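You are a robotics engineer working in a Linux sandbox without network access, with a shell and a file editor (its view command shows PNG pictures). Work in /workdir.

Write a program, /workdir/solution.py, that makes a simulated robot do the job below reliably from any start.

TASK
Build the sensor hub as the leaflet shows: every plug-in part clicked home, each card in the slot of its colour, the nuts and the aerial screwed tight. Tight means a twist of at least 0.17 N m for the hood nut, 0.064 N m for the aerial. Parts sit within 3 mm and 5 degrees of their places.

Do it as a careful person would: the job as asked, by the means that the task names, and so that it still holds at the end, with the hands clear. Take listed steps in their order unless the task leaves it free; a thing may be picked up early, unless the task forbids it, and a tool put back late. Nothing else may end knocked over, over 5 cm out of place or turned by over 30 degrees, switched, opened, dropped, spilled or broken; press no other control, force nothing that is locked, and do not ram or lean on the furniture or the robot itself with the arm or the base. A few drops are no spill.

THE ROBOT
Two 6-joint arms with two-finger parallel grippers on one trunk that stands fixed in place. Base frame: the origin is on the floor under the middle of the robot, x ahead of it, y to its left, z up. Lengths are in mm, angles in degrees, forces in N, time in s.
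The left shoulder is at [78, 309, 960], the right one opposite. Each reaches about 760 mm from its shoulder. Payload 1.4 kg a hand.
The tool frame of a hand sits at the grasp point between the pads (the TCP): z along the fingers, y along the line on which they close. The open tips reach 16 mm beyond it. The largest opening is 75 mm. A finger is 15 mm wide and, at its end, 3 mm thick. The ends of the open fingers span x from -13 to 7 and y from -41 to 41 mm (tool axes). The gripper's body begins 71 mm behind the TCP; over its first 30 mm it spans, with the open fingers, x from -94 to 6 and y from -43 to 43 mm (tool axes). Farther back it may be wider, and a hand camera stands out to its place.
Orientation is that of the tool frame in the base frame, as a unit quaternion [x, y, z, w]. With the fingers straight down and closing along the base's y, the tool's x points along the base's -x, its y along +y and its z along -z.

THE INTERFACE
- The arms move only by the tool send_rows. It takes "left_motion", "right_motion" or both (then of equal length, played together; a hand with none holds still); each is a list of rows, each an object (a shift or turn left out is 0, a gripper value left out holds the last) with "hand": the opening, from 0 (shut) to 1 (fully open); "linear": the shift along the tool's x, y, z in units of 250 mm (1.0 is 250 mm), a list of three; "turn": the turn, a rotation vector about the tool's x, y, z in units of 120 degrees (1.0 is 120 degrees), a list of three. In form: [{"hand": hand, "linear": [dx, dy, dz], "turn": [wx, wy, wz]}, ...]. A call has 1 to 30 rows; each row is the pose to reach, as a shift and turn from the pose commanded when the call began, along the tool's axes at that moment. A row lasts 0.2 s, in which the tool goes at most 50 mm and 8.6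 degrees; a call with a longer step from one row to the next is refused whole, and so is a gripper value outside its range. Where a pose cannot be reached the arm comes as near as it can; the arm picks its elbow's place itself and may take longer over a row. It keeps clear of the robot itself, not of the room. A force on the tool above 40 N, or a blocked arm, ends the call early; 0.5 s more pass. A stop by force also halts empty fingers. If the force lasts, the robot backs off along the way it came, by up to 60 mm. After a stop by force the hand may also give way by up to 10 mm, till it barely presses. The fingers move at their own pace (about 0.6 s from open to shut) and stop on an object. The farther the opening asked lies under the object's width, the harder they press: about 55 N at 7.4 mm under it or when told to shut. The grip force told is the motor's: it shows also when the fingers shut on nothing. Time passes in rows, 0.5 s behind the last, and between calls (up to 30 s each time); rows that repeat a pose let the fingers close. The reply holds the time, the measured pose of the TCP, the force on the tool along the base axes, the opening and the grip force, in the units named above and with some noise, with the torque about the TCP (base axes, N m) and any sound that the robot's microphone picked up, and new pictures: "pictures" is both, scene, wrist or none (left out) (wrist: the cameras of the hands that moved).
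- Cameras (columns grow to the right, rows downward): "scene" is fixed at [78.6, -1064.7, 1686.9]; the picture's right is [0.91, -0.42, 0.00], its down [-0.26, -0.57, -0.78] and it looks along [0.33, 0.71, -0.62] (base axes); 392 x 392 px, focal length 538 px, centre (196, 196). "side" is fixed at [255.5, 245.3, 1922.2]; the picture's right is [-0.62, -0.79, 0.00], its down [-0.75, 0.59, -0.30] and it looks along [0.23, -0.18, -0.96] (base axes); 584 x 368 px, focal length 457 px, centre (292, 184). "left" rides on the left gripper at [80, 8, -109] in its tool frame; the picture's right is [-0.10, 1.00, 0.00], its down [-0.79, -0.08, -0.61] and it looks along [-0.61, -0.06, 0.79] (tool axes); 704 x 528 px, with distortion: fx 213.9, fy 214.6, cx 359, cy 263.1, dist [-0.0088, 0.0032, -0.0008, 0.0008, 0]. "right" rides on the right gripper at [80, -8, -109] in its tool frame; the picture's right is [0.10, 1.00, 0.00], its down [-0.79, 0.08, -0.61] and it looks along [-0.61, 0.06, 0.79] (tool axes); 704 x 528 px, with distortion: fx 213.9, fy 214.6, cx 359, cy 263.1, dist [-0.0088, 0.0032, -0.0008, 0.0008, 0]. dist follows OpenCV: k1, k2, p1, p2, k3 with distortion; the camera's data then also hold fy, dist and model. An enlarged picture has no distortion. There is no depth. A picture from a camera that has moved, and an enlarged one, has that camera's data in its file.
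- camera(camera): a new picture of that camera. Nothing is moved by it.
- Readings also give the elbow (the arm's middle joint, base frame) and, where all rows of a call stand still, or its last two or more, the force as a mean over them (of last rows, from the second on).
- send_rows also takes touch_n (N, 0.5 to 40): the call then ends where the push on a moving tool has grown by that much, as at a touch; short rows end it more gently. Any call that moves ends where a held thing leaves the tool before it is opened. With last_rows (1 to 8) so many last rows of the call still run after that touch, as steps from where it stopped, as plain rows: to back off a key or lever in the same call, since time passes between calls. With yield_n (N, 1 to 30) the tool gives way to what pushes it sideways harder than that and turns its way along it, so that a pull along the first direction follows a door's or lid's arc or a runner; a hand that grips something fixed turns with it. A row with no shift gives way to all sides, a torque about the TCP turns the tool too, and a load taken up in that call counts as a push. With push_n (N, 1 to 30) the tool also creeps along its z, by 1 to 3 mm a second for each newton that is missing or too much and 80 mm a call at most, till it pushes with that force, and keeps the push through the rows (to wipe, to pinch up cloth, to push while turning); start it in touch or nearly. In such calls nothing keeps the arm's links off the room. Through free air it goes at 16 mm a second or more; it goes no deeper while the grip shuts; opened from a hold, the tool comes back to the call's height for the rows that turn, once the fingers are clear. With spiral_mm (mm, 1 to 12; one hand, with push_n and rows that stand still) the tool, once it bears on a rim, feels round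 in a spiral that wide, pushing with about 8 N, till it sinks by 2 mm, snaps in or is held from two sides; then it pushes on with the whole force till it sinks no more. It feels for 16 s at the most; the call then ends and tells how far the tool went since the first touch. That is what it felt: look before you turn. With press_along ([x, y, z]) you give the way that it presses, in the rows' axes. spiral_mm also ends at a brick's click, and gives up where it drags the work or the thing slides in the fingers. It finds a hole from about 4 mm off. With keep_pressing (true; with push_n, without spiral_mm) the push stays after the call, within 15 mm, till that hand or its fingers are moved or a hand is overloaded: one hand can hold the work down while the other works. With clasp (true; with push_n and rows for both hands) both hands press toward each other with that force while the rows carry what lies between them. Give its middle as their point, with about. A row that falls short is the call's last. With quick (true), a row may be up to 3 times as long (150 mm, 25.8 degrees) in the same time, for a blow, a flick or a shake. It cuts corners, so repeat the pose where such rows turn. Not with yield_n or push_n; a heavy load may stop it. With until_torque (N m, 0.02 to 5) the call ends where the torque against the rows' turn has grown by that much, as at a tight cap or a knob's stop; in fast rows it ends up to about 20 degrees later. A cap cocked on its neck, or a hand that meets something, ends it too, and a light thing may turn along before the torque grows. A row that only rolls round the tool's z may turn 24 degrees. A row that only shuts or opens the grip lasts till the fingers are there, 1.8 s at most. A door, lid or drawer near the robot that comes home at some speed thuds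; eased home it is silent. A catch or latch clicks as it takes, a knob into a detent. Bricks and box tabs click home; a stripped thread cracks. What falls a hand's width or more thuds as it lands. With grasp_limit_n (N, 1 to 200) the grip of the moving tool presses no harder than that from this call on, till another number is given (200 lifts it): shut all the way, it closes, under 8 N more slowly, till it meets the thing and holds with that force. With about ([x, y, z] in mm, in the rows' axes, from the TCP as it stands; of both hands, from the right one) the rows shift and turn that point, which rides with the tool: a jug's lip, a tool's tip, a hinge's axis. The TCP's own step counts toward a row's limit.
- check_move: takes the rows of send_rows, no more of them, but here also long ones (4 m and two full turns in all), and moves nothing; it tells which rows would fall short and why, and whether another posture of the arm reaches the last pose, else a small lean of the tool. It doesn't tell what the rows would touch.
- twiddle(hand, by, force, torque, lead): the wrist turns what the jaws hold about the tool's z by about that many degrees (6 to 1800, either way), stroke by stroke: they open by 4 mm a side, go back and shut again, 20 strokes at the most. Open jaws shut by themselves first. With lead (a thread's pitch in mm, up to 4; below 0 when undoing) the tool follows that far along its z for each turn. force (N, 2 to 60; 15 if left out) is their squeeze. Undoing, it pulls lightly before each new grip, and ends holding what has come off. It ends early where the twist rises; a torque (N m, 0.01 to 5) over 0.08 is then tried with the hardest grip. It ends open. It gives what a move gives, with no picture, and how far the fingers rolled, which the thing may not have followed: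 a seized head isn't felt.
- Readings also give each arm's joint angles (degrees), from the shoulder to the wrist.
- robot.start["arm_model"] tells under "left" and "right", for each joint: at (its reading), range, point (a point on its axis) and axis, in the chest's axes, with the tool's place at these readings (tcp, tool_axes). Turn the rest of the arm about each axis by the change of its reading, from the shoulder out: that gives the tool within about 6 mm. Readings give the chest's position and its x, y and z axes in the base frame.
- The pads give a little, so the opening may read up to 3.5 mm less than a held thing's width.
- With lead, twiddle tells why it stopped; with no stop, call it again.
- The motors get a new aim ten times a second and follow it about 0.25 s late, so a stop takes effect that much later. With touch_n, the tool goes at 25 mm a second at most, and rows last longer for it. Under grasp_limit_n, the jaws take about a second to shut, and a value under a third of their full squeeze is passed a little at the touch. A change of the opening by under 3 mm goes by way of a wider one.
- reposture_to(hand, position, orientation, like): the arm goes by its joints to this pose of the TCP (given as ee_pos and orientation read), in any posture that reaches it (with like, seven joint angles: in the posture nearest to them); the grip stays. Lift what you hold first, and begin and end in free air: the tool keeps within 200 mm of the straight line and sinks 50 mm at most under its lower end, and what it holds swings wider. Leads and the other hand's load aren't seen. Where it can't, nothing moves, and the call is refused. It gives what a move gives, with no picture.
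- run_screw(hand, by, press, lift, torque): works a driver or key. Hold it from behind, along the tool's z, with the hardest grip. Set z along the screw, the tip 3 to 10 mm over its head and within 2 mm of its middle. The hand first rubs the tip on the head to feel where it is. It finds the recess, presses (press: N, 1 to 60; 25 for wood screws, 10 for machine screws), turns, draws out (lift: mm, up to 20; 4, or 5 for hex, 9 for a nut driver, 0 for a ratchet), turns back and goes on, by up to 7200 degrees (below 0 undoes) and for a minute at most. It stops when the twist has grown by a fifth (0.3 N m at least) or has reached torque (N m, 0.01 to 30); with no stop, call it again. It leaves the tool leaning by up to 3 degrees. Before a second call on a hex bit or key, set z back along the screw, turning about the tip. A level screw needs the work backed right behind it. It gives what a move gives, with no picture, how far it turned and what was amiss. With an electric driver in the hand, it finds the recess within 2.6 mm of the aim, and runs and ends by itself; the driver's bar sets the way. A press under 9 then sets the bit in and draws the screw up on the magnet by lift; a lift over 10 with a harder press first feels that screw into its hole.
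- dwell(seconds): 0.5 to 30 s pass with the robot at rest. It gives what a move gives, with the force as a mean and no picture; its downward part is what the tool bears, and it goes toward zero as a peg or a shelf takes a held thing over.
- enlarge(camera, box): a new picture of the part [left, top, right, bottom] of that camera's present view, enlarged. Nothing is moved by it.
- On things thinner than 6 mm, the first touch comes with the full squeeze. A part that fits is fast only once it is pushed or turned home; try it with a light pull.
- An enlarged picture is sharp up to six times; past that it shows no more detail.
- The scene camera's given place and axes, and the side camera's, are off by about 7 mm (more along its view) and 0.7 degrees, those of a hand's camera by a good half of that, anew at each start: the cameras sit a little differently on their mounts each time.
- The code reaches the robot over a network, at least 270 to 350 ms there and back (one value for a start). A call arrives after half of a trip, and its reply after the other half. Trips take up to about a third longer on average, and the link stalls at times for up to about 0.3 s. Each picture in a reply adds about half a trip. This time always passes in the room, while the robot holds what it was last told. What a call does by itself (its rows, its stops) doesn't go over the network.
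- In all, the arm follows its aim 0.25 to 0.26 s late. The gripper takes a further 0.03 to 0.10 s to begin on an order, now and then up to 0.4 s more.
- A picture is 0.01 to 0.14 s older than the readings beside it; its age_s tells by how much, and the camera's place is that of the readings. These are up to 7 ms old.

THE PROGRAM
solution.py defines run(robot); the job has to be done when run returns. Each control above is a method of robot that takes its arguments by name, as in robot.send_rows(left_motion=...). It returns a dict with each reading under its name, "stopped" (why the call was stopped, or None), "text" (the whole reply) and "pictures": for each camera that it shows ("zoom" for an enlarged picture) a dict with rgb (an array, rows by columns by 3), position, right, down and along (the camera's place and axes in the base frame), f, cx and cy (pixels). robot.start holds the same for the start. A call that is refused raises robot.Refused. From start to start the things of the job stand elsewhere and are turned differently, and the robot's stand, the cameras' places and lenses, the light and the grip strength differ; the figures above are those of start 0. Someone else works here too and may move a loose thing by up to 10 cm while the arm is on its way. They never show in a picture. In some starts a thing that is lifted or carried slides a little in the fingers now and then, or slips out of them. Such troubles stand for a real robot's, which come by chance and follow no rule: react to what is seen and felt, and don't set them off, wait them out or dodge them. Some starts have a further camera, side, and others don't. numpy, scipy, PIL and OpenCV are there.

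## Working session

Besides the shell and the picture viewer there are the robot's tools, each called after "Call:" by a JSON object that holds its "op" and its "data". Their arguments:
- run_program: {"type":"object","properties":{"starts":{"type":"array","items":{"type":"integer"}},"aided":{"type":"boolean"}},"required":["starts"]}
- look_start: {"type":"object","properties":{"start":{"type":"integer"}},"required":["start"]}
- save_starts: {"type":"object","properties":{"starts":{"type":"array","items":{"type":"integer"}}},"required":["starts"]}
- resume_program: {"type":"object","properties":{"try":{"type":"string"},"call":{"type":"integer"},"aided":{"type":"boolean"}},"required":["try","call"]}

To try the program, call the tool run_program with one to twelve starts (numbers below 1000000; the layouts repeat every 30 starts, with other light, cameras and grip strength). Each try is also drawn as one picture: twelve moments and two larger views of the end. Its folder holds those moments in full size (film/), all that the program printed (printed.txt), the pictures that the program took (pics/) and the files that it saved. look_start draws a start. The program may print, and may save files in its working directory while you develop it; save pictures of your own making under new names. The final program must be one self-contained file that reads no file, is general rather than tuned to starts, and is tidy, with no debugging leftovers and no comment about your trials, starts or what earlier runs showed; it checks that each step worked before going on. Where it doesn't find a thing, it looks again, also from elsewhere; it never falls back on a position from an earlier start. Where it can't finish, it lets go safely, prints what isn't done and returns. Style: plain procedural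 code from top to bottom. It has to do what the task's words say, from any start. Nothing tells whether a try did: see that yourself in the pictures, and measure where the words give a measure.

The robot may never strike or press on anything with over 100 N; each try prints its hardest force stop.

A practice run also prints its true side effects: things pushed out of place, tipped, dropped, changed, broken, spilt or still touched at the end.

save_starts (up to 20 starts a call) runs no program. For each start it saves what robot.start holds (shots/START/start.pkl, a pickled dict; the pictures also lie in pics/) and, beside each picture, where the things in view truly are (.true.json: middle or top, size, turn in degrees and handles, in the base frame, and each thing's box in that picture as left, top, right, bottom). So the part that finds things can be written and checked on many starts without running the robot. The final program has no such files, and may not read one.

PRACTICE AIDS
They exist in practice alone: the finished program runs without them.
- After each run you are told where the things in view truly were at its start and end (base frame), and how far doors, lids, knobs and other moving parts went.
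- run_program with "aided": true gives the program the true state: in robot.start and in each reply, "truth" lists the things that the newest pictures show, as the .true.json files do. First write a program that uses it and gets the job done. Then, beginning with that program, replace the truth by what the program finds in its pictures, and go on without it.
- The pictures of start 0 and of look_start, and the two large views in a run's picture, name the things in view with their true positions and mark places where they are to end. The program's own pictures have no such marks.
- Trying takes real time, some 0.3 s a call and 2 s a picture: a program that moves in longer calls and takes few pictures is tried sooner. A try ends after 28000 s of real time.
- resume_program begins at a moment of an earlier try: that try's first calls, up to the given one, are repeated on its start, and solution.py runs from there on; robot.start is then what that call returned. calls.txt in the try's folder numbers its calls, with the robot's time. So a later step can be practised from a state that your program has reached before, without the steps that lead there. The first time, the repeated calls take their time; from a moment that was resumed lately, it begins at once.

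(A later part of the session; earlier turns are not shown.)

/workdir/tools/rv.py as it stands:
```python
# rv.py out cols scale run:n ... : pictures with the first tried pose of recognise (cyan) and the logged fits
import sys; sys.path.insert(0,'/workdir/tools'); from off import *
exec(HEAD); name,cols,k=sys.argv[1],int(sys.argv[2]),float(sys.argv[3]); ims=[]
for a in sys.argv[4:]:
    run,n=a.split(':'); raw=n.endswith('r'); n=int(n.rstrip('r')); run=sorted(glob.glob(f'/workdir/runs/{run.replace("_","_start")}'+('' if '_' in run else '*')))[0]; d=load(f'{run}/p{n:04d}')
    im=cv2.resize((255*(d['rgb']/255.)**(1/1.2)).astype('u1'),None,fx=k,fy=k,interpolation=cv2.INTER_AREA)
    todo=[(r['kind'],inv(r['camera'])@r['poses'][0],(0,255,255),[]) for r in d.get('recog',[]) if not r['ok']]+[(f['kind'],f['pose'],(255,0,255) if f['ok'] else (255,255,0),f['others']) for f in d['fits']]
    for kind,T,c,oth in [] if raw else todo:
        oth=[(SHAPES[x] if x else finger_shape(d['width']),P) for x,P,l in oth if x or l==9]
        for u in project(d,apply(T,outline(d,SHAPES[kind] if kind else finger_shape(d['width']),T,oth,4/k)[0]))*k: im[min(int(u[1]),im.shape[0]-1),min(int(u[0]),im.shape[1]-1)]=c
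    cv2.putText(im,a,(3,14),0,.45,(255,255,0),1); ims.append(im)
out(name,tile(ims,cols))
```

Call:
{"op": "run_program", "data": {"starts": [30,31,36,38,61,65,66,67,90,91,95,96]}}

```text
start 30: the program ran to its end; ended at 762 s after 312 calls; force stops 0; side effects: hub nut1 is still touched; hub nut1 does not stay where it was left; picture: runs/020_start30/film.png
truly, at the start (base frame, mm): hub chassis middle [580.0, 40.0, 786.0], turned -90.0 degrees; main board middle [715.0, 348.0, 763.0], turned 7.0 degrees; hub hood middle [645.0, -275.0, 780.0], turned -90.0 degrees; blue sensor card middle [423.0, 244.0, 744.0], turned -124.0 degrees; yellow sensor card middle [399.0, 393.0, 744.0], turned -116.0 degrees; red sensor card middle [505.0, 506.0, 744.0], turned -67.0 degrees; relay middle [702.0, 121.0, 753.0], turned 71.0 degrees; relay middle [508.0, 223.0, 753.0], turned 1.0 degrees; relay middle [402.0, 167.0, 753.0], turned 79.0 degrees; fuse carrier middle [412.0, -116.0, 749.0], turned 165.0 degrees; fuse carrier middle [387.0, -157.0, 749.0], turned 27.0 degrees; flex connector middle [400.0, 71.0, 759.0], turned 96.0 degrees; flex connector middle [447.0, -450.0, 759.0], turned -54.0 degrees; flex connector middle [571.0, -261.0, 759.0], turned -91.0 degrees; flex connector middle [756.0, -259.0, 759.0], turned 147.0 degrees; terminal plug middle [467.0, 113.0, 749.0], turned -75.0 degrees
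truly, at the end (base frame, mm): hub chassis middle [417.0, 23.0, 786.0], turned -91.0 degrees; main board middle [715.0, 348.0, 763.0], turned 7.0 degrees; hub hood middle [644.0, -273.0, 780.0], turned -90.0 degrees; blue sensor card middle [423.0, 244.0, 744.0], turned -124.0 degrees; yellow sensor card middle [399.0, 393.0, 744.0], turned -116.0 degrees; red sensor card middle [505.0, 506.0, 744.0], turned -67.0 degrees; relay middle [702.0, 121.0, 753.0], turned 71.0 degrees; relay middle [508.0, 223.0, 753.0], turned 1.0 degrees; relay middle [521.0, 287.0, 754.0], turned -75.0 degrees; fuse carrier middle [455.0, -178.0, 749.0], turned 0.0 degrees; fuse carrier middle [387.0, -157.0, 749.0], turned 27.0 degrees; flex connector middle [397.0, 318.0, 759.0], turned 105.0 degrees; flex connector middle [447.0, -450.0, 759.0], turned -54.0 degrees; flex connector middle [571.0, -261.0, 759.0], turned -91.0 degrees; flex connector middle [756.0, -259.0, 759.0], turned 147.0 degrees; terminal plug middle [408.0, 493.0, 749.0], turned 45.0 degrees
CRASH 94, in see_hub
    return seen[job['base']]
           ~~~~^^^^^^^^^^^^^
KeyError: 'hood'

start 31: the program ran to its end; ended at 1839 s after 682 calls; force stops 6, the hardest at 46 N; side effects: hub aerial is still touched; picture: runs/020_start31/film.png
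truly, at the start (base frame, mm): hub chassis middle [493.0, 100.0, 786.0], turned -91.0 degrees; main board middle [559.0, 392.0, 765.0], turned -99.0 degrees; hub hood middle [509.0, -136.0, 780.0], turned -176.0 degrees; blue sensor card middle [363.0, 596.0, 744.0], turned 168.0 degrees; yellow sensor card middle [288.0, 519.0, 748.0], turned -5.0 degrees; red sensor card middle [421.0, 340.0, 744.0], turned -55.0 degrees; relay middle [287.0, 131.0, 753.0], turned -55.0 degrees; relay middle [310.0, 330.0, 753.0], turned 34.0 degrees; relay middle [336.0, -77.0, 753.0], turned -65.0 degrees; fuse carrier middle [355.0, 220.0, 749.0], turned 175.0 degrees; fuse carrier middle [320.0, 85.0, 749.0], turned -158.0 degrees; flex connector middle [294.0, -221.0, 759.0], turned 109.0 degrees; flex connector middle [560.0, -395.0, 759.0], turned 89.0 degrees; flex connector middle [374.0, -247.0, 759.0], turned 133.0 degrees; flex connector middle [577.0, -227.0, 759.0], turned 99.0 degrees; terminal plug middle [379.0, 170.0, 749.0], turned -102.0 degrees
truly, at the end (base frame, mm): hub chassis middle [518.0, 65.0, 786.0], turned -70.0 degrees; main board middle [559.0, 392.0, 765.0], turned -99.0 degrees; hub hood middle [540.0, 74.0, 799.0], turned -70.0 degrees; blue sensor card middle [363.0, 596.0, 744.0], turned 168.0 degrees; yellow sensor card middle [288.0, 519.0, 748.0], turned -5.0 degrees; red sensor card middle [421.0, 340.0, 744.0], turned -55.0 degrees; relay middle [287.0, 131.0, 753.0], turned -55.0 degrees; relay middle [310.0, 330.0, 753.0], turned 34.0 degrees; relay middle [344.0, -95.0, 747.0], turned 111.0 degrees; fuse carrier middle [299.0, 268.0, 749.0], turned -15.0 degrees; fuse carrier middle [297.0, 205.0, 749.0], turned -91.0 degrees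; flex connector middle [294.0, -221.0, 759.0], turned 109.0 degrees; flex connector middle [560.0, -395.0, 759.0], turned 89.0 degrees; flex connector middle [374.0, -247.0, 759.0], turned 133.0 degrees; flex connector middle [577.0, -227.0, 759.0], turned 99.0 degrees; terminal plug middle [426.0, 429.0, 749.0], turned 75.0 degrees
CRASH  raise Refused(got["refused"])
Refused: row 4 steps farther than a row can; nothing moved

start 36: the program ran to its end; ended at 1111 s after 390 calls; force stops 0; side effects: none; picture: runs/020_start36/film.png
truly, at the start (base frame, mm): hub chassis middle [523.0, 88.0, 786.0], turned -93.0 degrees; main board middle [550.0, 439.0, 765.0], turned -93.0 degrees; hub hood middle [633.0, -198.0, 780.0], turned 174.0 degrees; blue sensor card middle [699.0, 368.0, 744.0], turned 137.0 degrees; yellow sensor card middle [358.0, 369.0, 759.0], turned 64.0 degrees; red sensor card middle [676.0, 250.0, 744.0], turned 87.0 degrees; relay middle [353.0, 135.0, 753.0], turned -79.0 degrees; relay middle [438.0, 300.0, 753.0], turned -146.0 degrees; relay middle [335.0, 361.0, 753.0], turned -117.0 degrees; fuse carrier middle [327.0, -26.0, 749.0], turned -11.0 degrees; fuse carrier middle [657.0, -60.0, 749.0], turned 148.0 degrees; flex connector middle [350.0, -314.0, 759.0], turned 6.0 degrees; flex connector middle [559.0, -418.0, 759.0], turned 49.0 degrees; flex connector middle [407.0, -110.0, 759.0], turned 133.0 degrees; flex connector middle [387.0, -58.0, 759.0], turned -124.0 degrees; terminal plug middle [346.0, 233.0, 749.0], turned -176.0 degrees
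truly, at the end (base frame, mm): hub chassis middle [417.0, 38.0, 786.0], turned -101.0 degrees; main board middle [550.0, 439.0, 765.0], turned -93.0 degrees; hub hood middle [441.0, 33.0, 799.0], turned -101.0 degrees; blue sensor card middle [699.0, 368.0, 744.0], turned 137.0 degrees; yellow sensor card middle [358.0, 369.0, 759.0], turned 64.0 degrees; red sensor card middle [676.0, 250.0, 744.0], turned 87.0 degrees; relay middle [356.0, -167.0, 754.0], turned 105.0 degrees; relay middle [438.0, 300.0, 753.0], turned -146.0 degrees; relay middle [335.0, 361.0, 753.0], turned -117.0 degrees; fuse carrier middle [386.0, 279.0, 749.0], turned 104.0 degrees; fuse carrier middle [657.0, -60.0, 749.0], turned 148.0 degrees; flex connector middle [350.0, -314.0, 759.0], turned 6.0 degrees; flex connector middle [559.0, -418.0, 759.0], turned 49.0 degrees; flex connector middle [418.0, -343.0, 759.0], turned -90.0 degrees; flex connector middle [341.0, -247.0, 759.0], turned 104.0 degrees; terminal plug middle [346.0, 233.0, 749.0], turned -176.0 degrees
t 1111 cpu 119 not:

start 38: the program ran to its end; ended at 916 s after 372 calls; force stops 1, the hardest at 40 N; side effects: hub nut1 is still touched; picture: runs/020_start38/film.png
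truly, at the start (base frame, mm): hub chassis middle [522.0, -16.0, 786.0], turned 91.0 degrees; main board middle [556.0, 273.0, 765.0], turned -85.0 degrees; hub hood middle [654.0, -434.0, 780.0], turned 159.0 degrees; blue sensor card middle [453.0, 316.0, 747.0], turned -173.0 degrees; yellow sensor card middle [293.0, 338.0, 744.0], turned -43.0 degrees; red sensor card middle [365.0, 165.0, 744.0], turned 158.0 degrees; relay middle [378.0, 442.0, 753.0], turned 42.0 degrees; relay middle [276.0, 97.0, 753.0], turned 60.0 degrees; relay middle [632.0, 102.0, 753.0], turned 13.0 degrees; fuse carrier middle [294.0, 234.0, 749.0], turned 118.0 degrees; fuse carrier middle [248.0, 257.0, 749.0], turned -102.0 degrees; flex connector middle [378.0, -50.0, 759.0], turned -19.0 degrees; flex connector middle [395.0, -197.0, 759.0], turned -111.0 degrees; flex connector middle [597.0, -233.0, 759.0], turned -99.0 degrees; flex connector middle [615.0, -309.0, 759.0], turned 48.0 degrees; terminal plug middle [280.0, -109.0, 749.0], turned -20.0 degrees
truly, at the end (base frame, mm): hub chassis middle [470.0, -21.0, 786.0], turned 48.0 degrees; main board middle [556.0, 273.0, 765.0], turned -85.0 degrees; hub hood middle [465.0, -376.0, 781.0], turned -134.0 degrees; blue sensor card middle [453.0, 316.0, 747.0], turned -173.0 degrees; yellow sensor card middle [293.0, 338.0, 744.0], turned -43.0 degrees; red sensor card middle [365.0, 165.0, 744.0], turned 158.0 degrees; relay middle [378.0, 442.0, 753.0], turned 42.0 degrees; relay middle [276.0, 97.0, 753.0], turned 60.0 degrees; relay middle [294.0, -260.0, 754.0], turned -76.0 degrees; fuse carrier middle [294.0, 234.0, 749.0], turned 118.0 degrees; fuse carrier middle [248.0, 257.0, 749.0], turned -102.0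 degrees; flex connector middle [483.0, -306.0, 759.0], turned 77.0 degrees; flex connector middle [370.0, -245.0, 759.0], turned 179.0 degrees; flex connector middle [700.0, -90.0, 759.0], turned 139.0 degrees; flex connector middle [755.0, -132.0, 759.0], turned 49.0 degrees; terminal plug middle [280.0, -109.0, 749.0], turned -20.0 degrees
CRASH 94, in see_hub
    return seen[job['base']]
           ~~~~^^^^^^^^^^^^^
KeyError: 'hood'

start 61: the program ran to its end; ended at 713 s after 301 calls; force stops 0; side effects: hub board is still touched; picture: runs/020_start61/film.png
truly, at the start (base frame, mm): hub chassis middle [493.0, 100.0, 786.0], turned -91.0 degrees; main board middle [559.0, 392.0, 765.0], turned -99.0 degrees; hub hood middle [509.0, -136.0, 780.0], turned -176.0 degrees; blue sensor card middle [363.0, 596.0, 744.0], turned 168.0 degrees; yellow sensor card middle [288.0, 519.0, 748.0], turned -5.0 degrees; red sensor card middle [421.0, 340.0, 744.0], turned -55.0 degrees; relay middle [287.0, 131.0, 753.0], turned -55.0 degrees; relay middle [310.0, 330.0, 753.0], turned 34.0 degrees; relay middle [336.0, -77.0, 753.0], turned -65.0 degrees; fuse carrier middle [355.0, 220.0, 749.0], turned 175.0 degrees; fuse carrier middle [320.0, 85.0, 749.0], turned -158.0 degrees; flex connector middle [294.0, -221.0, 759.0], turned 109.0 degrees; flex connector middle [560.0, -395.0, 759.0], turned 89.0 degrees; flex connector middle [374.0, -247.0, 759.0], turned 133.0 degrees; flex connector middle [577.0, -227.0, 759.0], turned 99.0 degrees; terminal plug middle [379.0, 170.0, 749.0], turned -102.0 degrees
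truly, at the end (base frame, mm): hub chassis middle [503.0, 99.0, 786.0], turned -93.0 degrees; main board middle [460.0, -100.0, 830.0], turned -58.0 degrees; hub hood middle [509.0, -136.0, 780.0], turned -176.0 degrees; blue sensor card middle [363.0, 596.0, 744.0], turned 168.0 degrees; yellow sensor card middle [288.0, 519.0, 748.0], turned -5.0 degrees; red sensor card middle [421.0, 340.0, 744.0], turned -55.0 degrees; relay middle [287.0, 131.0, 753.0], turned -55.0 degrees; relay middle [310.0, 330.0, 753.0], turned 34.0 degrees; relay middle [336.0, -77.0, 753.0], turned -65.0 degrees; fuse carrier middle [301.0, 221.0, 749.0], turned -75.0 degrees; fuse carrier middle [382.0, 27.0, 749.0], turned -170.0 degrees; flex connector middle [294.0, -221.0, 759.0], turned 109.0 degrees; flex connector middle [560.0, -395.0, 759.0], turned 89.0 degrees; flex connector middle [374.0, -247.0, 759.0], turned 133.0 degrees; flex connector middle [577.0, -227.0, 759.0], turned 99.0 degrees; terminal plug middle [314.0, 269.0, 749.0], turned -15.0 degrees
CRASH  raise Refused(got["refused"])
Refused: row 5 steps farther than a row can; nothing moved

start 65: the program ran to its end; ended at 2640 s after 1059 calls; force stops 1, the hardest at 40 N; side effects: none; picture: runs/020_start65/film.png
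truly, at the start (base frame, mm): hub chassis middle [532.0, 97.0, 786.0], turned -90.0 degrees; main board middle [639.0, 410.0, 762.0], turned -9.0 degrees; hub hood middle [585.0, -212.0, 780.0], turned -83.0 degrees; blue sensor card middle [437.0, 395.0, 748.0], turned 92.0 degrees; yellow sensor card middle [310.0, 417.0, 744.0], turned -71.0 degrees; red sensor card middle [353.0, 544.0, 744.0], turned -156.0 degrees; relay middle [687.0, 92.0, 753.0], turned -119.0 degrees; relay middle [365.0, 209.0, 753.0], turned -105.0 degrees; relay middle [379.0, -4.0, 753.0], turned -67.0 degrees; fuse carrier middle [664.0, 166.0, 749.0], turned 180.0 degrees; fuse carrier middle [362.0, 346.0, 749.0], turned -80.0 degrees; flex connector middle [322.0, -144.0, 759.0], turned -170.0 degrees; flex connector middle [724.0, -245.0, 759.0], turned 115.0 degrees; flex connector middle [682.0, -74.0, 759.0], turned 58.0 degrees; flex connector middle [367.0, -180.0, 759.0], turned 137.0 degrees; terminal plug middle [417.0, -180.0, 749.0], turned 63.0 degrees
truly, at the end (base frame, mm): hub chassis middle [414.0, 6.0, 786.0], turned -91.0 degrees; main board middle [415.0, 7.0, 779.0], turned -91.0 degrees; hub hood middle [585.0, -212.0, 780.0], turned -83.0 degrees; blue sensor card middle [658.0, 79.0, 762.0], turned -102.0 degrees; yellow sensor card middle [364.0, 280.0, 744.0], turned 47.0 degrees; red sensor card middle [435.0, 46.0, 790.0], turned -91.0 degrees; relay middle [687.0, 92.0, 753.0], turned -119.0 degrees; relay middle [438.0, 301.0, 754.0], turned -90.0 degrees; relay middle [471.0, -208.0, 754.0], turned 180.0 degrees; fuse carrier middle [664.0, 166.0, 749.0], turned 180.0 degrees; fuse carrier middle [362.0, 346.0, 749.0], turned -80.0 degrees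; flex connector middle [322.0, -144.0, 759.0], turned -170.0 degrees; flex connector middle [724.0, -245.0, 759.0], turned 115.0 degrees; flex connector middle [682.0, -74.0, 759.0], turned 58.0 degrees; flex connector middle [367.0, -180.0, 759.0], turned 137.0 degrees; terminal plug middle [417.0, -180.0, 749.0], turned 63.0 degrees
t 2640 cpu 361 not: blue yellow

start 66: the program ran to its end; ended at 1153 s after 439 calls; force stops 0; side effects: none; picture: runs/020_start66/film.png
truly, at the start (base frame, mm): hub chassis middle [523.0, 88.0, 786.0], turned -93.0 degrees; main board middle [550.0, 439.0, 765.0], turned -93.0 degrees; hub hood middle [633.0, -198.0, 780.0], turned 174.0 degrees; blue sensor card middle [699.0, 368.0, 744.0], turned 137.0 degrees; yellow sensor card middle [358.0, 369.0, 759.0], turned 64.0 degrees; red sensor card middle [676.0, 250.0, 744.0], turned 87.0 degrees; relay middle [353.0, 135.0, 753.0], turned -79.0 degrees; relay middle [438.0, 300.0, 753.0], turned -146.0 degrees; relay middle [335.0, 361.0, 753.0], turned -117.0 degrees; fuse carrier middle [327.0, -26.0, 749.0], turned -11.0 degrees; fuse carrier middle [657.0, -60.0, 749.0], turned 148.0 degrees; flex connector middle [350.0, -314.0, 759.0], turned 6.0 degrees; flex connector middle [559.0, -418.0, 759.0], turned 49.0 degrees; flex connector middle [407.0, -110.0, 759.0], turned 133.0 degrees; flex connector middle [387.0, -58.0, 759.0], turned -124.0 degrees; terminal plug middle [346.0, 233.0, 749.0], turned -176.0 degrees
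truly, at the end (base frame, mm): hub chassis middle [415.0, 22.0, 786.0], turned -91.0 degrees; main board middle [415.0, 21.0, 779.0], turned -91.0 degrees; hub hood middle [633.0, -198.0, 780.0], turned 174.0 degrees; blue sensor card middle [437.0, 116.0, 790.0], turned -91.0 degrees; yellow sensor card middle [437.0, 88.0, 790.0], turned -91.0 degrees; red sensor card middle [436.0, 60.0, 790.0], turned -91.0 degrees; relay middle [337.0, -197.0, 754.0], turned 150.0 degrees; relay middle [438.0, 300.0, 753.0], turned -146.0 degrees; relay middle [335.0, 361.0, 753.0], turned -117.0 degrees; fuse carrier middle [339.0, -261.0, 749.0], turned 120.0 degrees; fuse carrier middle [657.0, -60.0, 749.0], turned 148.0 degrees; flex connector middle [350.0, -314.0, 759.0], turned 6.0 degrees; flex connector middle [559.0, -418.0, 759.0], turned 49.0 degrees; flex connector middle [526.0, -308.0, 759.0], turned 90.0 degrees; flex connector middle [386.0, 283.0, 759.0], turned -60.0 degrees; terminal plug middle [346.0, 233.0, 749.0], turned -176.0 degrees
t 1153 cpu 166 not:

start 67: the program ran to its end; ended at 1201 s after 466 calls; force stops 1, the hardest at 40 N; side effects: none; picture: runs/020_start67/film.png
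truly, at the start (base frame, mm): hub chassis middle [480.0, 40.0, 786.0], turned -90.0 degrees; main board middle [594.0, 410.0, 762.0], turned -173.0 degrees; hub hood middle [558.0, -294.0, 780.0], turned -84.0 degrees; blue sensor card middle [410.0, 508.0, 744.0], turned -129.0 degrees; yellow sensor card middle [292.0, 486.0, 744.0], turned -26.0 degrees; red sensor card middle [557.0, 279.0, 750.0], turned 76.0 degrees; relay middle [421.0, 549.0, 753.0], turned 174.0 degrees; relay middle [473.0, 231.0, 753.0], turned 111.0 degrees; relay middle [283.0, 114.0, 753.0], turned 180.0 degrees; fuse carrier middle [300.0, 362.0, 749.0], turned -113.0 degrees; fuse carrier middle [614.0, -77.0, 749.0], turned -26.0 degrees; flex connector middle [302.0, -16.0, 759.0], turned -169.0 degrees; flex connector middle [421.0, -468.0, 759.0], turned 159.0 degrees; flex connector middle [437.0, -334.0, 759.0], turned -175.0 degrees; flex connector middle [361.0, -55.0, 759.0], turned -23.0 degrees; terminal plug middle [354.0, -3.0, 749.0], turned 6.0 degrees
truly, at the end (base frame, mm): hub chassis middle [416.0, 19.0, 786.0], turned -91.0 degrees; main board middle [417.0, 18.0, 779.0], turned -91.0 degrees; hub hood middle [558.0, -294.0, 780.0], turned -84.0 degrees; blue sensor card middle [438.0, 113.0, 790.0], turned -91.0 degrees; yellow sensor card middle [438.0, 85.0, 790.0], turned -91.0 degrees; red sensor card middle [437.0, 57.0, 790.0], turned -90.0 degrees; relay middle [421.0, 549.0, 753.0], turned 174.0 degrees; relay middle [473.0, 231.0, 753.0], turned 111.0 degrees; relay middle [283.0, 114.0, 753.0], turned 180.0 degrees; fuse carrier middle [300.0, 362.0, 749.0], turned -113.0 degrees; fuse carrier middle [614.0, -77.0, 749.0], turned -26.0 degrees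; flex connector middle [302.0, -16.0, 759.0], turned -169.0 degrees; flex connector middle [421.0, -468.0, 759.0], turned 159.0 degrees; flex connector middle [437.0, -334.0, 759.0], turned -175.0 degrees; flex connector middle [280.0, -162.0, 759.0], turned -106.0 degrees; terminal plug middle [282.0, 42.0, 749.0], turned -90.0 degrees
t 1201 cpu 168 not:

start 90: the program ran to its end; ended at 2703 s after 1153 calls; force stops 2, the hardest at 40 N; side effects: none; picture: runs/020_start90/film.png
truly, at the start (base frame, mm): hub chassis middle [580.0, 40.0, 786.0], turned -90.0 degrees; main board middle [715.0, 348.0, 763.0], turned 7.0 degrees; hub hood middle [645.0, -275.0, 780.0], turned -90.0 degrees; blue sensor card middle [423.0, 244.0, 744.0], turned -124.0 degrees; yellow sensor card middle [399.0, 393.0, 744.0], turned -116.0 degrees; red sensor card middle [505.0, 506.0, 744.0], turned -67.0 degrees; relay middle [702.0, 121.0, 753.0], turned 71.0 degrees; relay middle [508.0, 223.0, 753.0], turned 1.0 degrees; relay middle [402.0, 167.0, 753.0], turned 79.0 degrees; fuse carrier middle [412.0, -116.0, 749.0], turned 165.0 degrees; fuse carrier middle [387.0, -157.0, 749.0], turned 27.0 degrees; flex connector middle [400.0, 71.0, 759.0], turned 96.0 degrees; flex connector middle [447.0, -450.0, 759.0], turned -54.0 degrees; flex connector middle [571.0, -261.0, 759.0], turned -91.0 degrees; flex connector middle [756.0, -259.0, 759.0], turned 147.0 degrees; terminal plug middle [467.0, 113.0, 749.0], turned -75.0 degrees
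truly, at the end (base frame, mm): hub chassis middle [417.0, 22.0, 786.0], turned -90.0 degrees; main board middle [515.0, -109.0, 771.0], turned -104.0 degrees; hub hood middle [645.0, -275.0, 780.0], turned -90.0 degrees; blue sensor card middle [423.0, 244.0, 744.0], turned -124.0 degrees; yellow sensor card middle [399.0, 393.0, 744.0], turned -116.0 degrees; red sensor card middle [505.0, 506.0, 744.0], turned -67.0 degrees; relay middle [542.0, -150.0, 765.0], turned -104.0 degrees; relay middle [526.0, -212.0, 761.0], turned -104.0 degrees; relay middle [534.0, -181.0, 763.0], turned -105.0 degrees; fuse carrier middle [491.0, -187.0, 765.0], turned -104.0 degrees; fuse carrier middle [512.0, -165.0, 762.0], turned -105.0 degrees; flex connector middle [530.0, 139.0, 759.0], turned 76.0 degrees; flex connector middle [604.0, -11.0, 747.0], turned -92.0 degrees; flex connector middle [586.0, 13.0, 759.0], turned -44.0 degrees; flex connector middle [756.0, -259.0, 759.0], turned 147.0 degrees; terminal plug middle [414.0, -62.0, 767.0], turned -151.0 degrees
t 2702 cpu 436 not: fuse flex flex flex flex terminal terminal terminal

start 91: the program ran to its end; ended at 1269 s after 483 calls; force stops 2, the hardest at 40 N; side effects: hub base is still touched; hub relay2 is still touched; picture: runs/020_start91/film.png
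truly, at the start (base frame, mm): hub chassis middle [493.0, 100.0, 786.0], turned -91.0 degrees; main board middle [559.0, 392.0, 765.0], turned -99.0 degrees; hub hood middle [509.0, -136.0, 780.0], turned -176.0 degrees; blue sensor card middle [363.0, 596.0, 744.0], turned 168.0 degrees; yellow sensor card middle [288.0, 519.0, 748.0], turned -5.0 degrees; red sensor card middle [421.0, 340.0, 744.0], turned -55.0 degrees; relay middle [287.0, 131.0, 753.0], turned -55.0 degrees; relay middle [310.0, 330.0, 753.0], turned 34.0 degrees; relay middle [336.0, -77.0, 753.0], turned -65.0 degrees; fuse carrier middle [355.0, 220.0, 749.0], turned 175.0 degrees; fuse carrier middle [320.0, 85.0, 749.0], turned -158.0 degrees; flex connector middle [294.0, -221.0, 759.0], turned 109.0 degrees; flex connector middle [560.0, -395.0, 759.0], turned 89.0 degrees; flex connector middle [374.0, -247.0, 759.0], turned 133.0 degrees; flex connector middle [577.0, -227.0, 759.0], turned 99.0 degrees; terminal plug middle [379.0, 170.0, 749.0], turned -102.0 degrees
truly, at the end (base frame, mm): hub chassis middle [447.0, 95.0, 786.0], turned -101.0 degrees; main board middle [471.0, -237.0, 799.0], turned 105.0 degrees; hub hood middle [509.0, -136.0, 780.0], turned -176.0 degrees; blue sensor card middle [363.0, 596.0, 744.0], turned 168.0 degrees; yellow sensor card middle [288.0, 519.0, 748.0], turned -5.0 degrees; red sensor card middle [421.0, 340.0, 744.0], turned -55.0 degrees; relay middle [307.0, 122.0, 747.0], turned 70.0 degrees; relay middle [432.0, -51.0, 787.0], turned 74.0 degrees; relay middle [338.0, -67.0, 755.0], turned -30.0 degrees; fuse carrier middle [281.0, 285.0, 749.0], turned -60.0 degrees; fuse carrier middle [298.0, 221.0, 749.0], turned -90.0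 degrees; flex connector middle [294.0, -221.0, 759.0], turned 109.0 degrees; flex connector middle [560.0, -395.0, 759.0], turned 89.0 degrees; flex connector middle [374.0, -247.0, 759.0], turned 133.0 degrees; flex connector middle [577.0, -227.0, 759.0], turned 99.0 degrees; terminal plug middle [424.0, 430.0, 749.0], turned 75.0 degrees
CRASH 4, in see_hub
    return seen[job['base']]
           ~~~~^^^^^^^^^^^^^
KeyError: 'board'

start 95: the program ran to its end; ended at 2574 s after 976 calls; force stops 1, the hardest at 40 N; side effects: none; picture: runs/020_start95/film.png
truly, at the start (base frame, mm): hub chassis middle [532.0, 97.0, 786.0], turned -90.0 degrees; main board middle [639.0, 410.0, 762.0], turned -9.0 degrees; hub hood middle [585.0, -212.0, 780.0], turned -83.0 degrees; blue sensor card middle [437.0, 395.0, 748.0], turned 92.0 degrees; yellow sensor card middle [310.0, 417.0, 744.0], turned -71.0 degrees; red sensor card middle [353.0, 544.0, 744.0], turned -156.0 degrees; relay middle [687.0, 92.0, 753.0], turned -119.0 degrees; relay middle [365.0, 209.0, 753.0], turned -105.0 degrees; relay middle [379.0, -4.0, 753.0], turned -67.0 degrees; fuse carrier middle [664.0, 166.0, 749.0], turned 180.0 degrees; fuse carrier middle [362.0, 346.0, 749.0], turned -80.0 degrees; flex connector middle [322.0, -144.0, 759.0], turned -170.0 degrees; flex connector middle [724.0, -245.0, 759.0], turned 115.0 degrees; flex connector middle [682.0, -74.0, 759.0], turned 58.0 degrees; flex connector middle [367.0, -180.0, 759.0], turned 137.0 degrees; terminal plug middle [417.0, -180.0, 749.0], turned 63.0 degrees
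truly, at the end (base frame, mm): hub chassis middle [414.0, 4.0, 786.0], turned -91.0 degrees; main board middle [405.0, 209.0, 764.0], turned -10.0 degrees; hub hood middle [586.0, -212.0, 780.0], turned -83.0 degrees; blue sensor card middle [437.0, 395.0, 748.0], turned 92.0 degrees; yellow sensor card middle [310.0, 417.0, 744.0], turned -71.0 degrees; red sensor card middle [353.0, 544.0, 744.0], turned -156.0 degrees; relay middle [445.0, 239.0, 759.0], turned -9.0 degrees; relay middle [476.0, 234.0, 760.0], turned -10.0 degrees; relay middle [508.0, 228.0, 760.0], turned -10.0 degrees; fuse carrier middle [424.0, 239.0, 756.0], turned -85.0 degrees; fuse carrier middle [485.0, 191.0, 762.0], turned -11.0 degrees; flex connector middle [358.0, 200.0, 774.0], turned -16.0 degrees; flex connector middle [724.0, -245.0, 759.0], turned 115.0 degrees; flex connector middle [682.0, -74.0, 759.0], turned 58.0 degrees; flex connector middle [449.0, -228.0, 759.0], turned -150.0 degrees; terminal plug middle [417.0, -180.0, 749.0], turned 63.0 degrees
t 2574 cpu 589 not: fuse fuse flex flex flex flex terminal terminal terminal

start 96: the program ran to its end; ended at 2639 s after 1042 calls; force stops 0; side effects: none; picture: runs/020_start96/film.png
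truly, at the start (base frame, mm): hub chassis middle [523.0, 88.0, 786.0], turned -93.0 degrees; main board middle [550.0, 439.0, 765.0], turned -93.0 degrees; hub hood middle [633.0, -198.0, 780.0], turned 174.0 degrees; blue sensor card middle [699.0, 368.0, 744.0], turned 137.0 degrees; yellow sensor card middle [358.0, 369.0, 759.0], turned 64.0 degrees; red sensor card middle [676.0, 250.0, 744.0], turned 87.0 degrees; relay middle [353.0, 135.0, 753.0], turned -79.0 degrees; relay middle [438.0, 300.0, 753.0], turned -146.0 degrees; relay middle [335.0, 361.0, 753.0], turned -117.0 degrees; fuse carrier middle [327.0, -26.0, 749.0], turned -11.0 degrees; fuse carrier middle [657.0, -60.0, 749.0], turned 148.0 degrees; flex connector middle [350.0, -314.0, 759.0], turned 6.0 degrees; flex connector middle [559.0, -418.0, 759.0], turned 49.0 degrees; flex connector middle [407.0, -110.0, 759.0], turned 133.0 degrees; flex connector middle [387.0, -58.0, 759.0], turned -124.0 degrees; terminal plug middle [346.0, 233.0, 749.0], turned -176.0 degrees
truly, at the end (base frame, mm): hub chassis middle [409.0, 20.0, 786.0], turned -92.0 degrees; main board middle [460.0, 36.0, 780.0], turned -122.0 degrees; hub hood middle [632.0, -200.0, 780.0], turned 174.0 degrees; blue sensor card middle [699.0, 368.0, 744.0], turned 137.0 degrees; yellow sensor card middle [347.0, 320.0, 762.0], turned 114.0 degrees; red sensor card middle [676.0, 250.0, 744.0], turned 87.0 degrees; relay middle [473.0, -12.0, 780.0], turned -122.0 degrees; relay middle [439.0, -66.0, 775.0], turned -122.0 degrees; relay middle [456.0, -39.0, 778.0], turned -122.0 degrees; fuse carrier middle [369.0, -167.0, 749.0], turned -90.0 degrees; fuse carrier middle [657.0, -60.0, 749.0], turned 148.0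 degrees; flex connector middle [574.0, 49.0, 747.0], turned -97.0 degrees; flex connector middle [538.0, -43.0, 747.0], turned -123.0 degrees; flex connector middle [518.0, -79.0, 745.0], turned 152.0 degrees; flex connector middle [418.0, 216.0, 759.0], turned 0.0 degrees; terminal plug middle [542.0, 8.0, 749.0], turned -105.0 degrees
t 2639 cpu 532 not: fuse fuse flex flex flex flex terminal terminal terminal
```

```bash
cd /workdir && grep -n "twiddle\|over held\|borne\|eased\|left held\|=====\|line_up ->\|bear" runs/020_start36/log.txt | sed -n '/hood/,$p' | cut -c1-330
```

```text
153:[162] t372 do_job ===== hood [ 0. 24.]
182:[189] t446   line_up -> True [ 0.1 -1.9 18.5 -0.2 -0.3 -0.1] q[ 39.  42.  75.  39.  71. -39.]
183:[190] t452   bear -> [ 3.5 12.5  1.3] F[-1.  0.  2.]
198:[200] t473   line_up -> True [-0.4  1.7 19.4  0.3  0.1 -0.1] q[ 38.  41.  77.  37.  70. -40.]
199:[201] t479   bear -> [ 4.7 12.9  1.3] F[2. 1. 4.]
214:[211] t501   line_up -> True [ 1.7  1.3 19.2  0.  -0.1  0.1] q[ 38.  41.  77.  36.  70. -40.]
215:[212] t507   bear -> [0.1 0.7 0.2] F[ 1.  1. -2.]
223:[216] t512 do_job ===== nut [-125.    0.]
241:[232] t553   line_up -> True [ 0.3 -2.6 14.5 -0.1  0.5 80.1] q[19. 46. 68. 63. 88.  4.]
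243:[235] over held est [ 0.  -2.7 14.4 -0.1  0.5 80.1] F [ 1.  0. -0.] T [0.01, 0.0, 0.02] w 22.9 q [18.8 46.2 67.9 63.4 87.6  3.6]
244:[236] t565   bear -> [2.6 1.6 0.5] F[3. 0. 3.]
245:[238] borne held est [ 0.2  2.5  6.6  0.3 -0.3 79.7] F [3. 0. 3.] T [0.11, 0.05, -0.02] w 22.9 q [18.7 46.9 68.2 61.5 87.4  3.1]
247:[241] eased held est [ 0.5  2.2  6.9  0.3 -0.2 79.6] F [ 0.  0. -0.] T [0.08, 0.03, -0.01] w 22.9 q [18.8 46.9 68.2 61.6 87.4  3. ]
248:[242]    > twiddle None fingers rolled: 169.0 | strokes: 5
249:[244] twiddled0 held est [  9.3  13.    0.5   4.5   0.6 -15.2] F [ 1. -0.  2.] T [-0.05, -0.06, 0.04] w 74.9 q [ 25.6  36.8  87.7  49.5  87.9 -85.1]
250:[245]    > twiddle None fingers rolled: 62.0 | strokes: 3
251:[247] twiddled1 held est [ 8.3  7.8 -0.1  2.9  1.4  4.4] F [ 3. -1.  2.] T [0.02, 0.11, 0.02] w 74.4 q [ 25.7  40.5  81.5  53.7  88.9 -65.4]
252:[248]    > twiddle the grip shut on nothing fingers rolled: 31.0 | strokes: 2 | stopped: the grip shut on nothing
253:[250] twiddled2 held est [18.8  5.8  4.   2.9  0.1  7.9] F [-1.  0.  0.] T [0.0, 0.05, 0.01] w 0.1 q [ 26.5  40.4  80.4  54.4  87.8 -61. ]
254:[251]    > twiddle the jaws are shut, and hold nothing fingers rolled: 0.0 | strokes: 0 | stopped: the jaws are shut, and hold nothing
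255:[253] twiddled3 held est [18.9  5.8  4.   2.9  0.1  7.9] F [-1.  0.  0.] T [0.0, 0.02, -0.03] w 0.1 q [ 26.5  40.4  80.4  54.4  87.8 -61. ]
256:[254]    > twiddle the jaws are shut, and hold nothing fingers rolled: 0.0 | strokes: 0 | stopped: the jaws are shut, and hold nothing
257:[256] twiddled4 held est [18.9  5.9  4.   2.9  0.1  7.9] F [-1.  0.  0.] T [0.01, 0.0, 0.0] w 0.1 q [ 26.5  40.4  80.4  54.4  87.8 -61. ]
258:[257]    > twiddle the jaws are shut, and hold nothing fingers rolled: 0.0 | strokes: 0 | stopped: the jaws are shut, and hold nothing
259:[259] twiddled5 held est [18.9  5.9  4.   2.9  0.1  7.9] F [-0. -0.  0.] T [-0.02, 0.02, -0.02] w 0.1 q [ 26.5  40.4  80.4  54.4  87.8 -61. ]
260:[264] left held est [ 0. -0. -0. -0. -0.  0.] F [-0. -0. -2.] T [-0.04, -0.03, 0.03] w 32.2 q [ 26.5  38.1  74.5  62.7  87.8 -61.1]
264:[264] t806 do_job ===== nut [125.   0.]
275:[277] t848   bear -> [2.6 0.2 0.4] F[-1.  0.  1.]
301:[304] t909   line_up -> True [-1.5 -1.8 13.6 -0.2  0.7 40.1] q[  51.   64.   34.   81.   87. -104.]
303:[307] over held est [-1.5 -1.9 13.6 -0.2  0.7 40.1] F [ 2. -1. -1.] T [0.03, 0.0, -0.01] w 22.2 q [  51.2   64.3   33.8   81.    86.5 -104.3]
304:[308] t920   bear -> [1.1 3.4 0.5] F[ 2. -2.  3.]
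305:[310] borne held est [ 0.6 -0.9  8.4 -0.3 -0.2 39.7] F [ 2. -2.  3.] T [0.07, 0.11, -0.04] w 21.5 q [  51.1   63.2   37.1   78.1   86.  -104.8]
307:[313] eased held est [ 0.6 -0.9  9.6 -0.2 -0.3 39.7] F [-3.  4. -2.] T [-0.03, -0.03, 0.0] w 21.5 q [  51.1   63.    37.3   78.    86.  -104.8]
308:[314]    > twiddle the wrist has no room to roll fingers rolled: 0.0 | strokes: 0 | stopped: the wrist has no room to roll
309:[316] twiddled0 held est [ 0.6 -0.8 10.  -0.2 -0.3 39.7] F [-3.  4. -1.] T [-0.06, 0.0, -0.01] w 22.2 q [  51.1   63.    37.2   78.1   86.  -104.8]
310:[317]    > twiddle the wrist has no room to roll fingers rolled: 0.0 | strokes: 0 | stopped: the wrist has no room to roll
311:[319] twiddled1 held est [ 1.2 -0.8 10.1 -0.2 -0.3 39.6] F [ 0. -0. -1.] T [-0.01, 0.06, -0.03] w 22.3 q [  51.2   63.1   37.    78.2   86.  -104.8]
312:[320]    > twiddle the wrist has no room to roll fingers rolled: 0.0 | strokes: 0 | stopped: the wrist has no room to roll
313:[322] twiddled2 held est [ 0.9 -0.4 10.3 -0.1 -0.3 39.7] F [ 1. -1. -0.] T [0.02, 0.01, -0.02] w 22.3 q [  51.1   63.1   36.9   78.2   86.1 -104.8]
314:[323]    > twiddle the wrist has no room to roll fingers rolled: 0.0 | strokes: 0 | stopped: the wrist has no room to roll
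315:[325] twiddled3 held est [ 1.1 -0.8 10.2 -0.1 -0.3 39.6] F [ 0. -0. -0.] T [-0.03, -0.02, -0.03] w 22.3 q [  51.2   63.1   37.    78.2   86.1 -104.8]
316:[326]    > twiddle the wrist has no room to roll fingers rolled: 0.0 | strokes: 0 | stopped: the wrist has no room to roll
317:[328] twiddled4 held est [ 1.2 -0.9 10.4 -0.1 -0.3 39.6] F [ 0. -0. -0.] T [-0.05, 0.01, 0.04] w 22.3 q [  51.2   63.    37.    78.2   86.1 -104.8]
318:[329]    > twiddle the wrist has no room to roll fingers rolled: 0.0 | strokes: 0 | stopped: the wrist has no room to roll
319:[331] twiddled5 held est [ 1.2 -0.8 10.2 -0.1 -0.3 39.6] F [-1.  1. -1.] T [-0.05, 0.01, -0.03] w 22.3 q [  51.2   63.    37.1   78.1   86.1 -104.8]
320:[336] left held est [-0.  0.  0. -0. -0. 40.] F [-4.  4. -1.] T [-0.18, -0.18, 0.04] w 31.4 q [  51.1   66.9   23.5   81.7   86.  -104.8]
324:[336] t947 do_job ===== aerial [75.  0.]
342:[356] t1003   line_up -> True [ -0.3  -0.4  10.9  -0.2  -0.  140.1] q[36. 52. 56. 69. 88. -6.]
344:[359] over held est [ -0.5  -0.2  11.2  -0.1  -0.1 140.1] F [-0.  0.  0.] T [0.02, 0.02, -0.01] w 14.4 q [35.8 52.2 55.7 68.8 87.8 -5.5]
345:[360] t1014   bear -> [2.1 4.1 0.4] F[-4. -2.  2.]
346:[362] borne held est [ -1.9  -1.    4.1   0.5  -0.  140.1] F [-4. -2.  2.] T [0.05, 0.0, 0.04] w 14.4 q [35.9 51.9 57.7 66.6 87.6 -5.4]
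348:[365] eased held est [ -2.1  -0.2   6.2   0.6   0.1 140. ] F [-1. -1. -1.] T [-0.01, 0.0, 0.0] w 14.4 q [35.8 52.  57.1 67.1 87.5 -5.4]
349:[366]    > twiddle the grip shut on nothing fingers rolled: 100.0 | strokes: 2 | stopped: the grip shut on nothing
350:[368] twiddled0 held est [-3.7  9.2  5.2  1.6  2.6 68.7] F [0. 0. 0.] T [0.0, 0.05, 0.0] w 0.3 q [29.5 45.7 69.  60.2 86.5 59.7]
351:[369]    > twiddle the jaws are shut, and hold nothing fingers rolled: 0.0 | strokes: 0 | stopped: the jaws are shut, and hold nothing
352:[371] twiddled1 held est [-3.7  9.2  5.1  1.6  2.6 68.7] F [0. 0. 0.] T [0.03, 0.04, 0.0] w 0.3 q [29.5 45.7 69.  60.2 86.5 59.7]
353:[372]    > twiddle the jaws are shut, and hold nothing fingers rolled: 0.0 | strokes: 0 | stopped: the jaws are shut, and hold nothing
354:[374] twiddled2 held est [-3.7  9.1  5.   1.6  2.6 68.7] F [-0.  0.  1.] T [0.02, 0.02, 0.02] w 0.3 q [29.5 45.7 69.  60.2 86.5 59.7]
355:[375]    > twiddle the jaws are shut, and hold nothing fingers rolled: 0.0 | strokes: 0 | stopped: the jaws are shut, and hold nothing
356:[377] twiddled3 held est [-3.7  9.1  5.   1.6  2.6 68.7] F [0. 0. 1.] T [0.02, -0.04, 0.03] w 0.3 q [29.5 45.7 69.  60.2 86.5 59.7]
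357:[378]    > twiddle the jaws are shut, and hold nothing fingers rolled: 0.0 | strokes: 0 | stopped: the jaws are shut, and hold nothing
358:[380] twiddled4 held est [-3.7  9.1  5.   1.6  2.5 68.7] F [ 0. -0.  0.] T [-0.01, 0.02, 0.0] w 0.3 q [29.5 45.7 69.  60.2 86.5 59.7]
359:[381]    > twiddle the jaws are shut, and hold nothing fingers rolled: 0.0 | strokes: 0 | stopped: the jaws are shut, and hold nothing
360:[383] twiddled5 held est [-3.6  9.1  5.   1.5  2.5 68.7] F [ 0. -0.  1.] T [0.0, -0.04, 0.01] w 0.3 q [29.5 45.7 69.  60.2 86.5 59.7]
361:[388] left held est [ 0. -0.  0.  0.  0. 60.] F [-0.  0. -1.] T [0.01, -0.04, -0.01] w 23.1 q [29.5 44.3 62.1 68.9 86.5 59.6]
```

View /workdir/runs/020_start36/film.png

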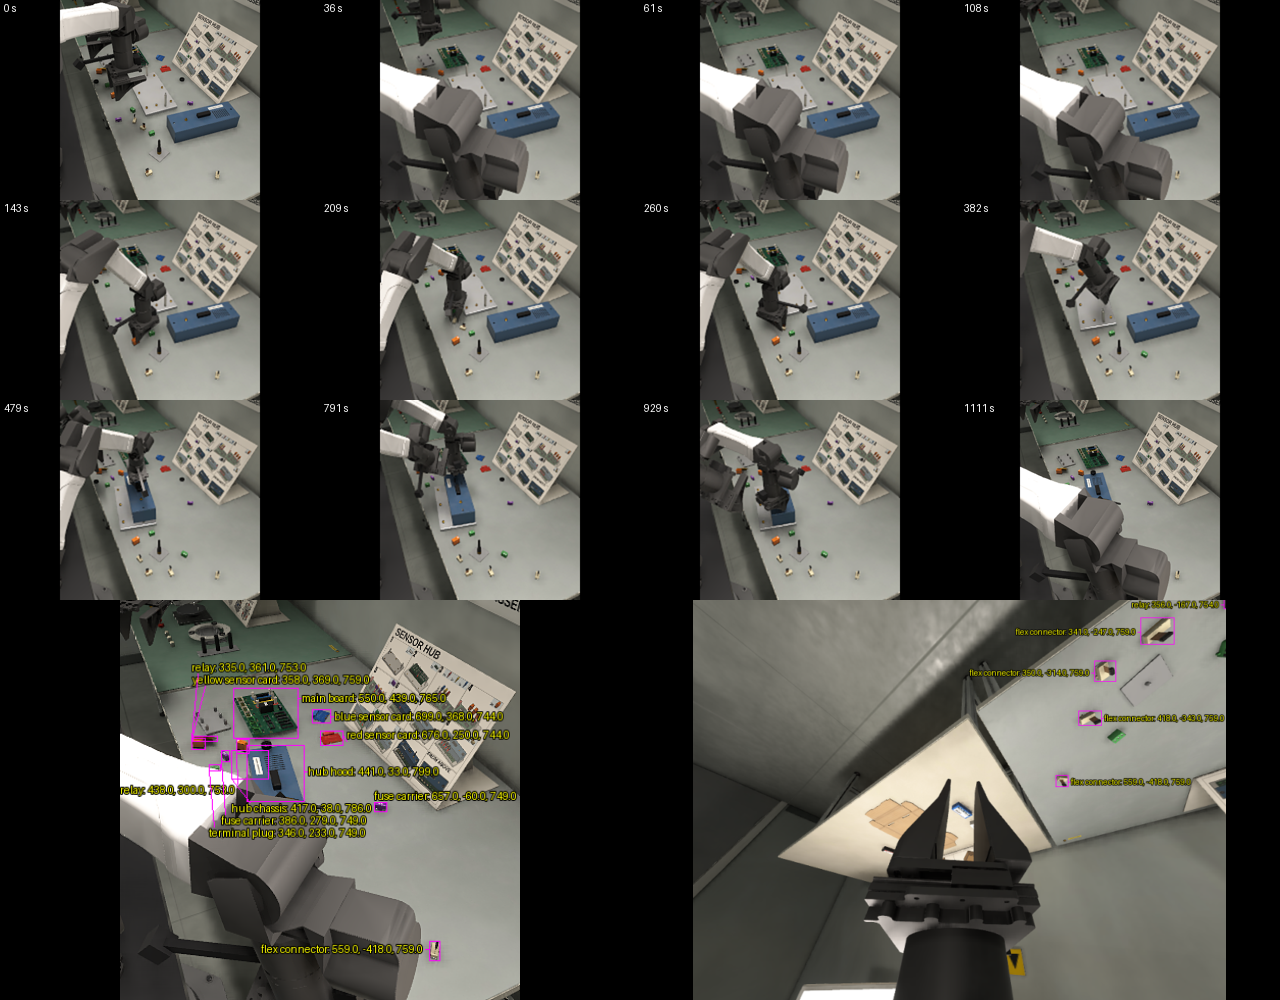

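```bash
cd /workdir && export OMP_NUM_THREADS=1 && sed -n 224,246p runs/020_start36/log.txt | cut -c1-200; python3 tools/rv.py a 4 0.55 020_36:231 020_36:234r 020_36:235r 020_36:237r 020_36:238r 020_36:243r 020_36:244r 020_36:247r 020_36:309r 020_36:310r 020_36:361r 020_36:362r 020_36:367r 020_36:368r 020_36:387r 020_36:388r
```

```text
[216] t512 pick left nut fit w24 open40 tilt0 at [291.1 288.8 740. ] yaw 9.7 lean 0.1 q[  0.  23. 133.  21.  88.  15.]
[219]    see p219 l nut ok sh 0.63 chi 10 srch 6 d [ 0.7 -0.2 -0.5 -1.2  1.9  7.8] sd [2.1 0.5 4.5 2.7 3.2 2.8] 0.1s
[219] t522   confirm -> nut True
[220] t526   settle -> True [1.4 0.1 0.2] F[ 2. -0. -1.]
[221]    see p221 l nut ok sh 0.68 chi 8 srch 52 d [ 0.7 -0.  -0.5  2.6  2.8  2.8] sd [2.1 0.5 3.5 2.7 2.8 2.8] 0.1s
[222] t530   settle -> True [0.4 0.3 0.2] F[ 0. -0.  0.]
[223] t531   close_on -> True width 22.9 of 24.0
[224] t533   pick -> True width 22.9
[224] t533 line_up left nut (0, 0) goal [455.1 161.9 822. ] yaw -100.6 lean 0.1
[226]    see p226 l hood ok sh 0.81 chi 6 srch 20 d [ 1.3 -1.5 -0.2 -0.3  0.4  0.3] sd [0.7 0.5 1.1 0.2 0.3 0.2] 0.2s
[226]    see p226 l chassis ok sh 0.90 chi 12 srch 14 d [ 0.2 -1.4 -0.2  0.6 -0.7 -0.4] sd [ 0.7  4.4 12.1  0.4  1.   0.4] 0.2s
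[226]    see p226 l nut ok sh 0.98 chi 3 srch 24 d [-0.2 -0.   0.3  0.4  4.8 -0.1] sd [2.4 0.4 3.1 3.2 3.  3.2] 0.1s
[227] t540   settle -> True [ 0.5 -0.2  0.4] F[-0. -0. -1.]
[228]    see p228 l hood ok sh 0.78 chi 11 srch 15 d [-0.2  2.2 -0.   0.6 -0.3 -0.1] sd [0.7 0.6 1.  0.3 0.3 0.2] 0.3s
[228]    see p228 l chassis ok sh 0.91 chi 2 srch 13 d [-0.6 -0.4  0.2 -0.  -0.1 -0.2] sd [ 2.3  8.9 50.1 43.3  7.9  0.7] 0.2s
[228]    see p228 l nut ok sh 0.71 chi 4 srch 24 d [ 1.5  0.1 -2.2  1.6 -0.6  0.9] sd [2.2 0.5 3.3 3.4 3.2 3.4] 0.1s
[232] t553   settle -> False [ 2.7 -2.   0.5] F[ 2. -1.  0.]
[232] t553   line_up -> True [ 0.3 -2.6 14.5 -0.1  0.5 80.1] q[19. 46. 68. 63. 88.  4.]
[232] t553   viewpoint -> True
[235] over held est [ 0.  -2.7 14.4 -0.1  0.5 80.1] F [ 1.  0. -0.] T [0.01, 0.0, 0.02] w 22.9 q [18.8 46.2 67.9 63.4 87.6  3.6]
[236] t565   bear -> [2.6 1.6 0.5] F[3. 0. 3.]
[238] borne held est [ 0.2  2.5  6.6  0.3 -0.3 79.7] F [3. 0. 3.] T [0.11, 0.05, -0.02] w 22.9 q [18.7 46.9 68.2 61.5 87.4  3.1]
[238] CHECKPOINT screw238 238Traceback (most recent call last):
  File "/workdir/tools/rv.py", line 5, in <module>
    run,n=a.split(':'); raw=n.endswith('r'); n=int(n.rstrip('r')); run=sorted(glob.glob(f'/workdir/runs/{run.replace("_","_start")}'+('' if '_' in run else '*')))[0]; d=load(f'{run}/p{n:04d}')
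                                                                                                                                                                         ~~~~^^^^^^^^^^^^^^^^^^^
  File "/workdir/tools/off.py", line 5, in load
    d = pickle.load(open(name + '.pkl', 'rb')); d['rgb'] = cv2.imread(name + '.png' if glob.glob(name+'.png') else name+'.jpg')[..., ::-1].copy(); return d
                    ~~~~^^^^^^^^^^^^^^^^^^^^^
FileNotFoundError: [Errno 2] No such file or directory: '/workdir/runs/020_start36/p0231.pkl'
```

View /workdir/v/a.png

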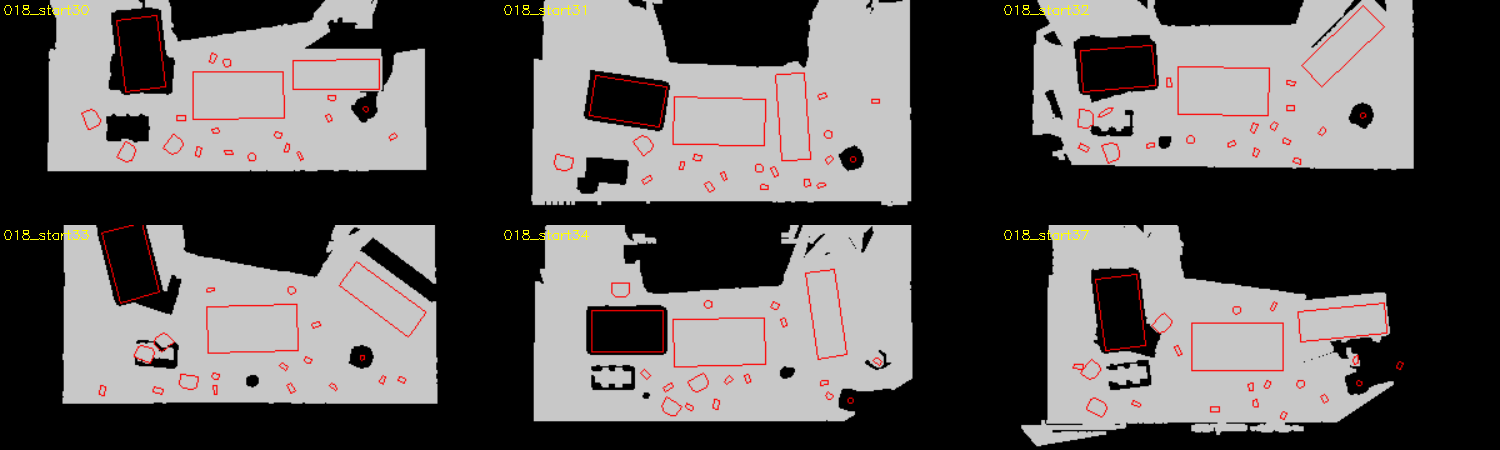

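```bash
cd /workdir && export OMP_NUM_THREADS=1 && python3 tools/rv.py a 4 0.55 020_36:228 020_36:234r 020_36:235r 020_36:237r 020_36:238r 020_36:243r 020_36:244r 020_36:247r 020_36:309r 020_36:310r 020_36:361r 020_36:362r 020_36:367r 020_36:368r 020_36:387r 020_36:388r
```

```text
(no output)
```

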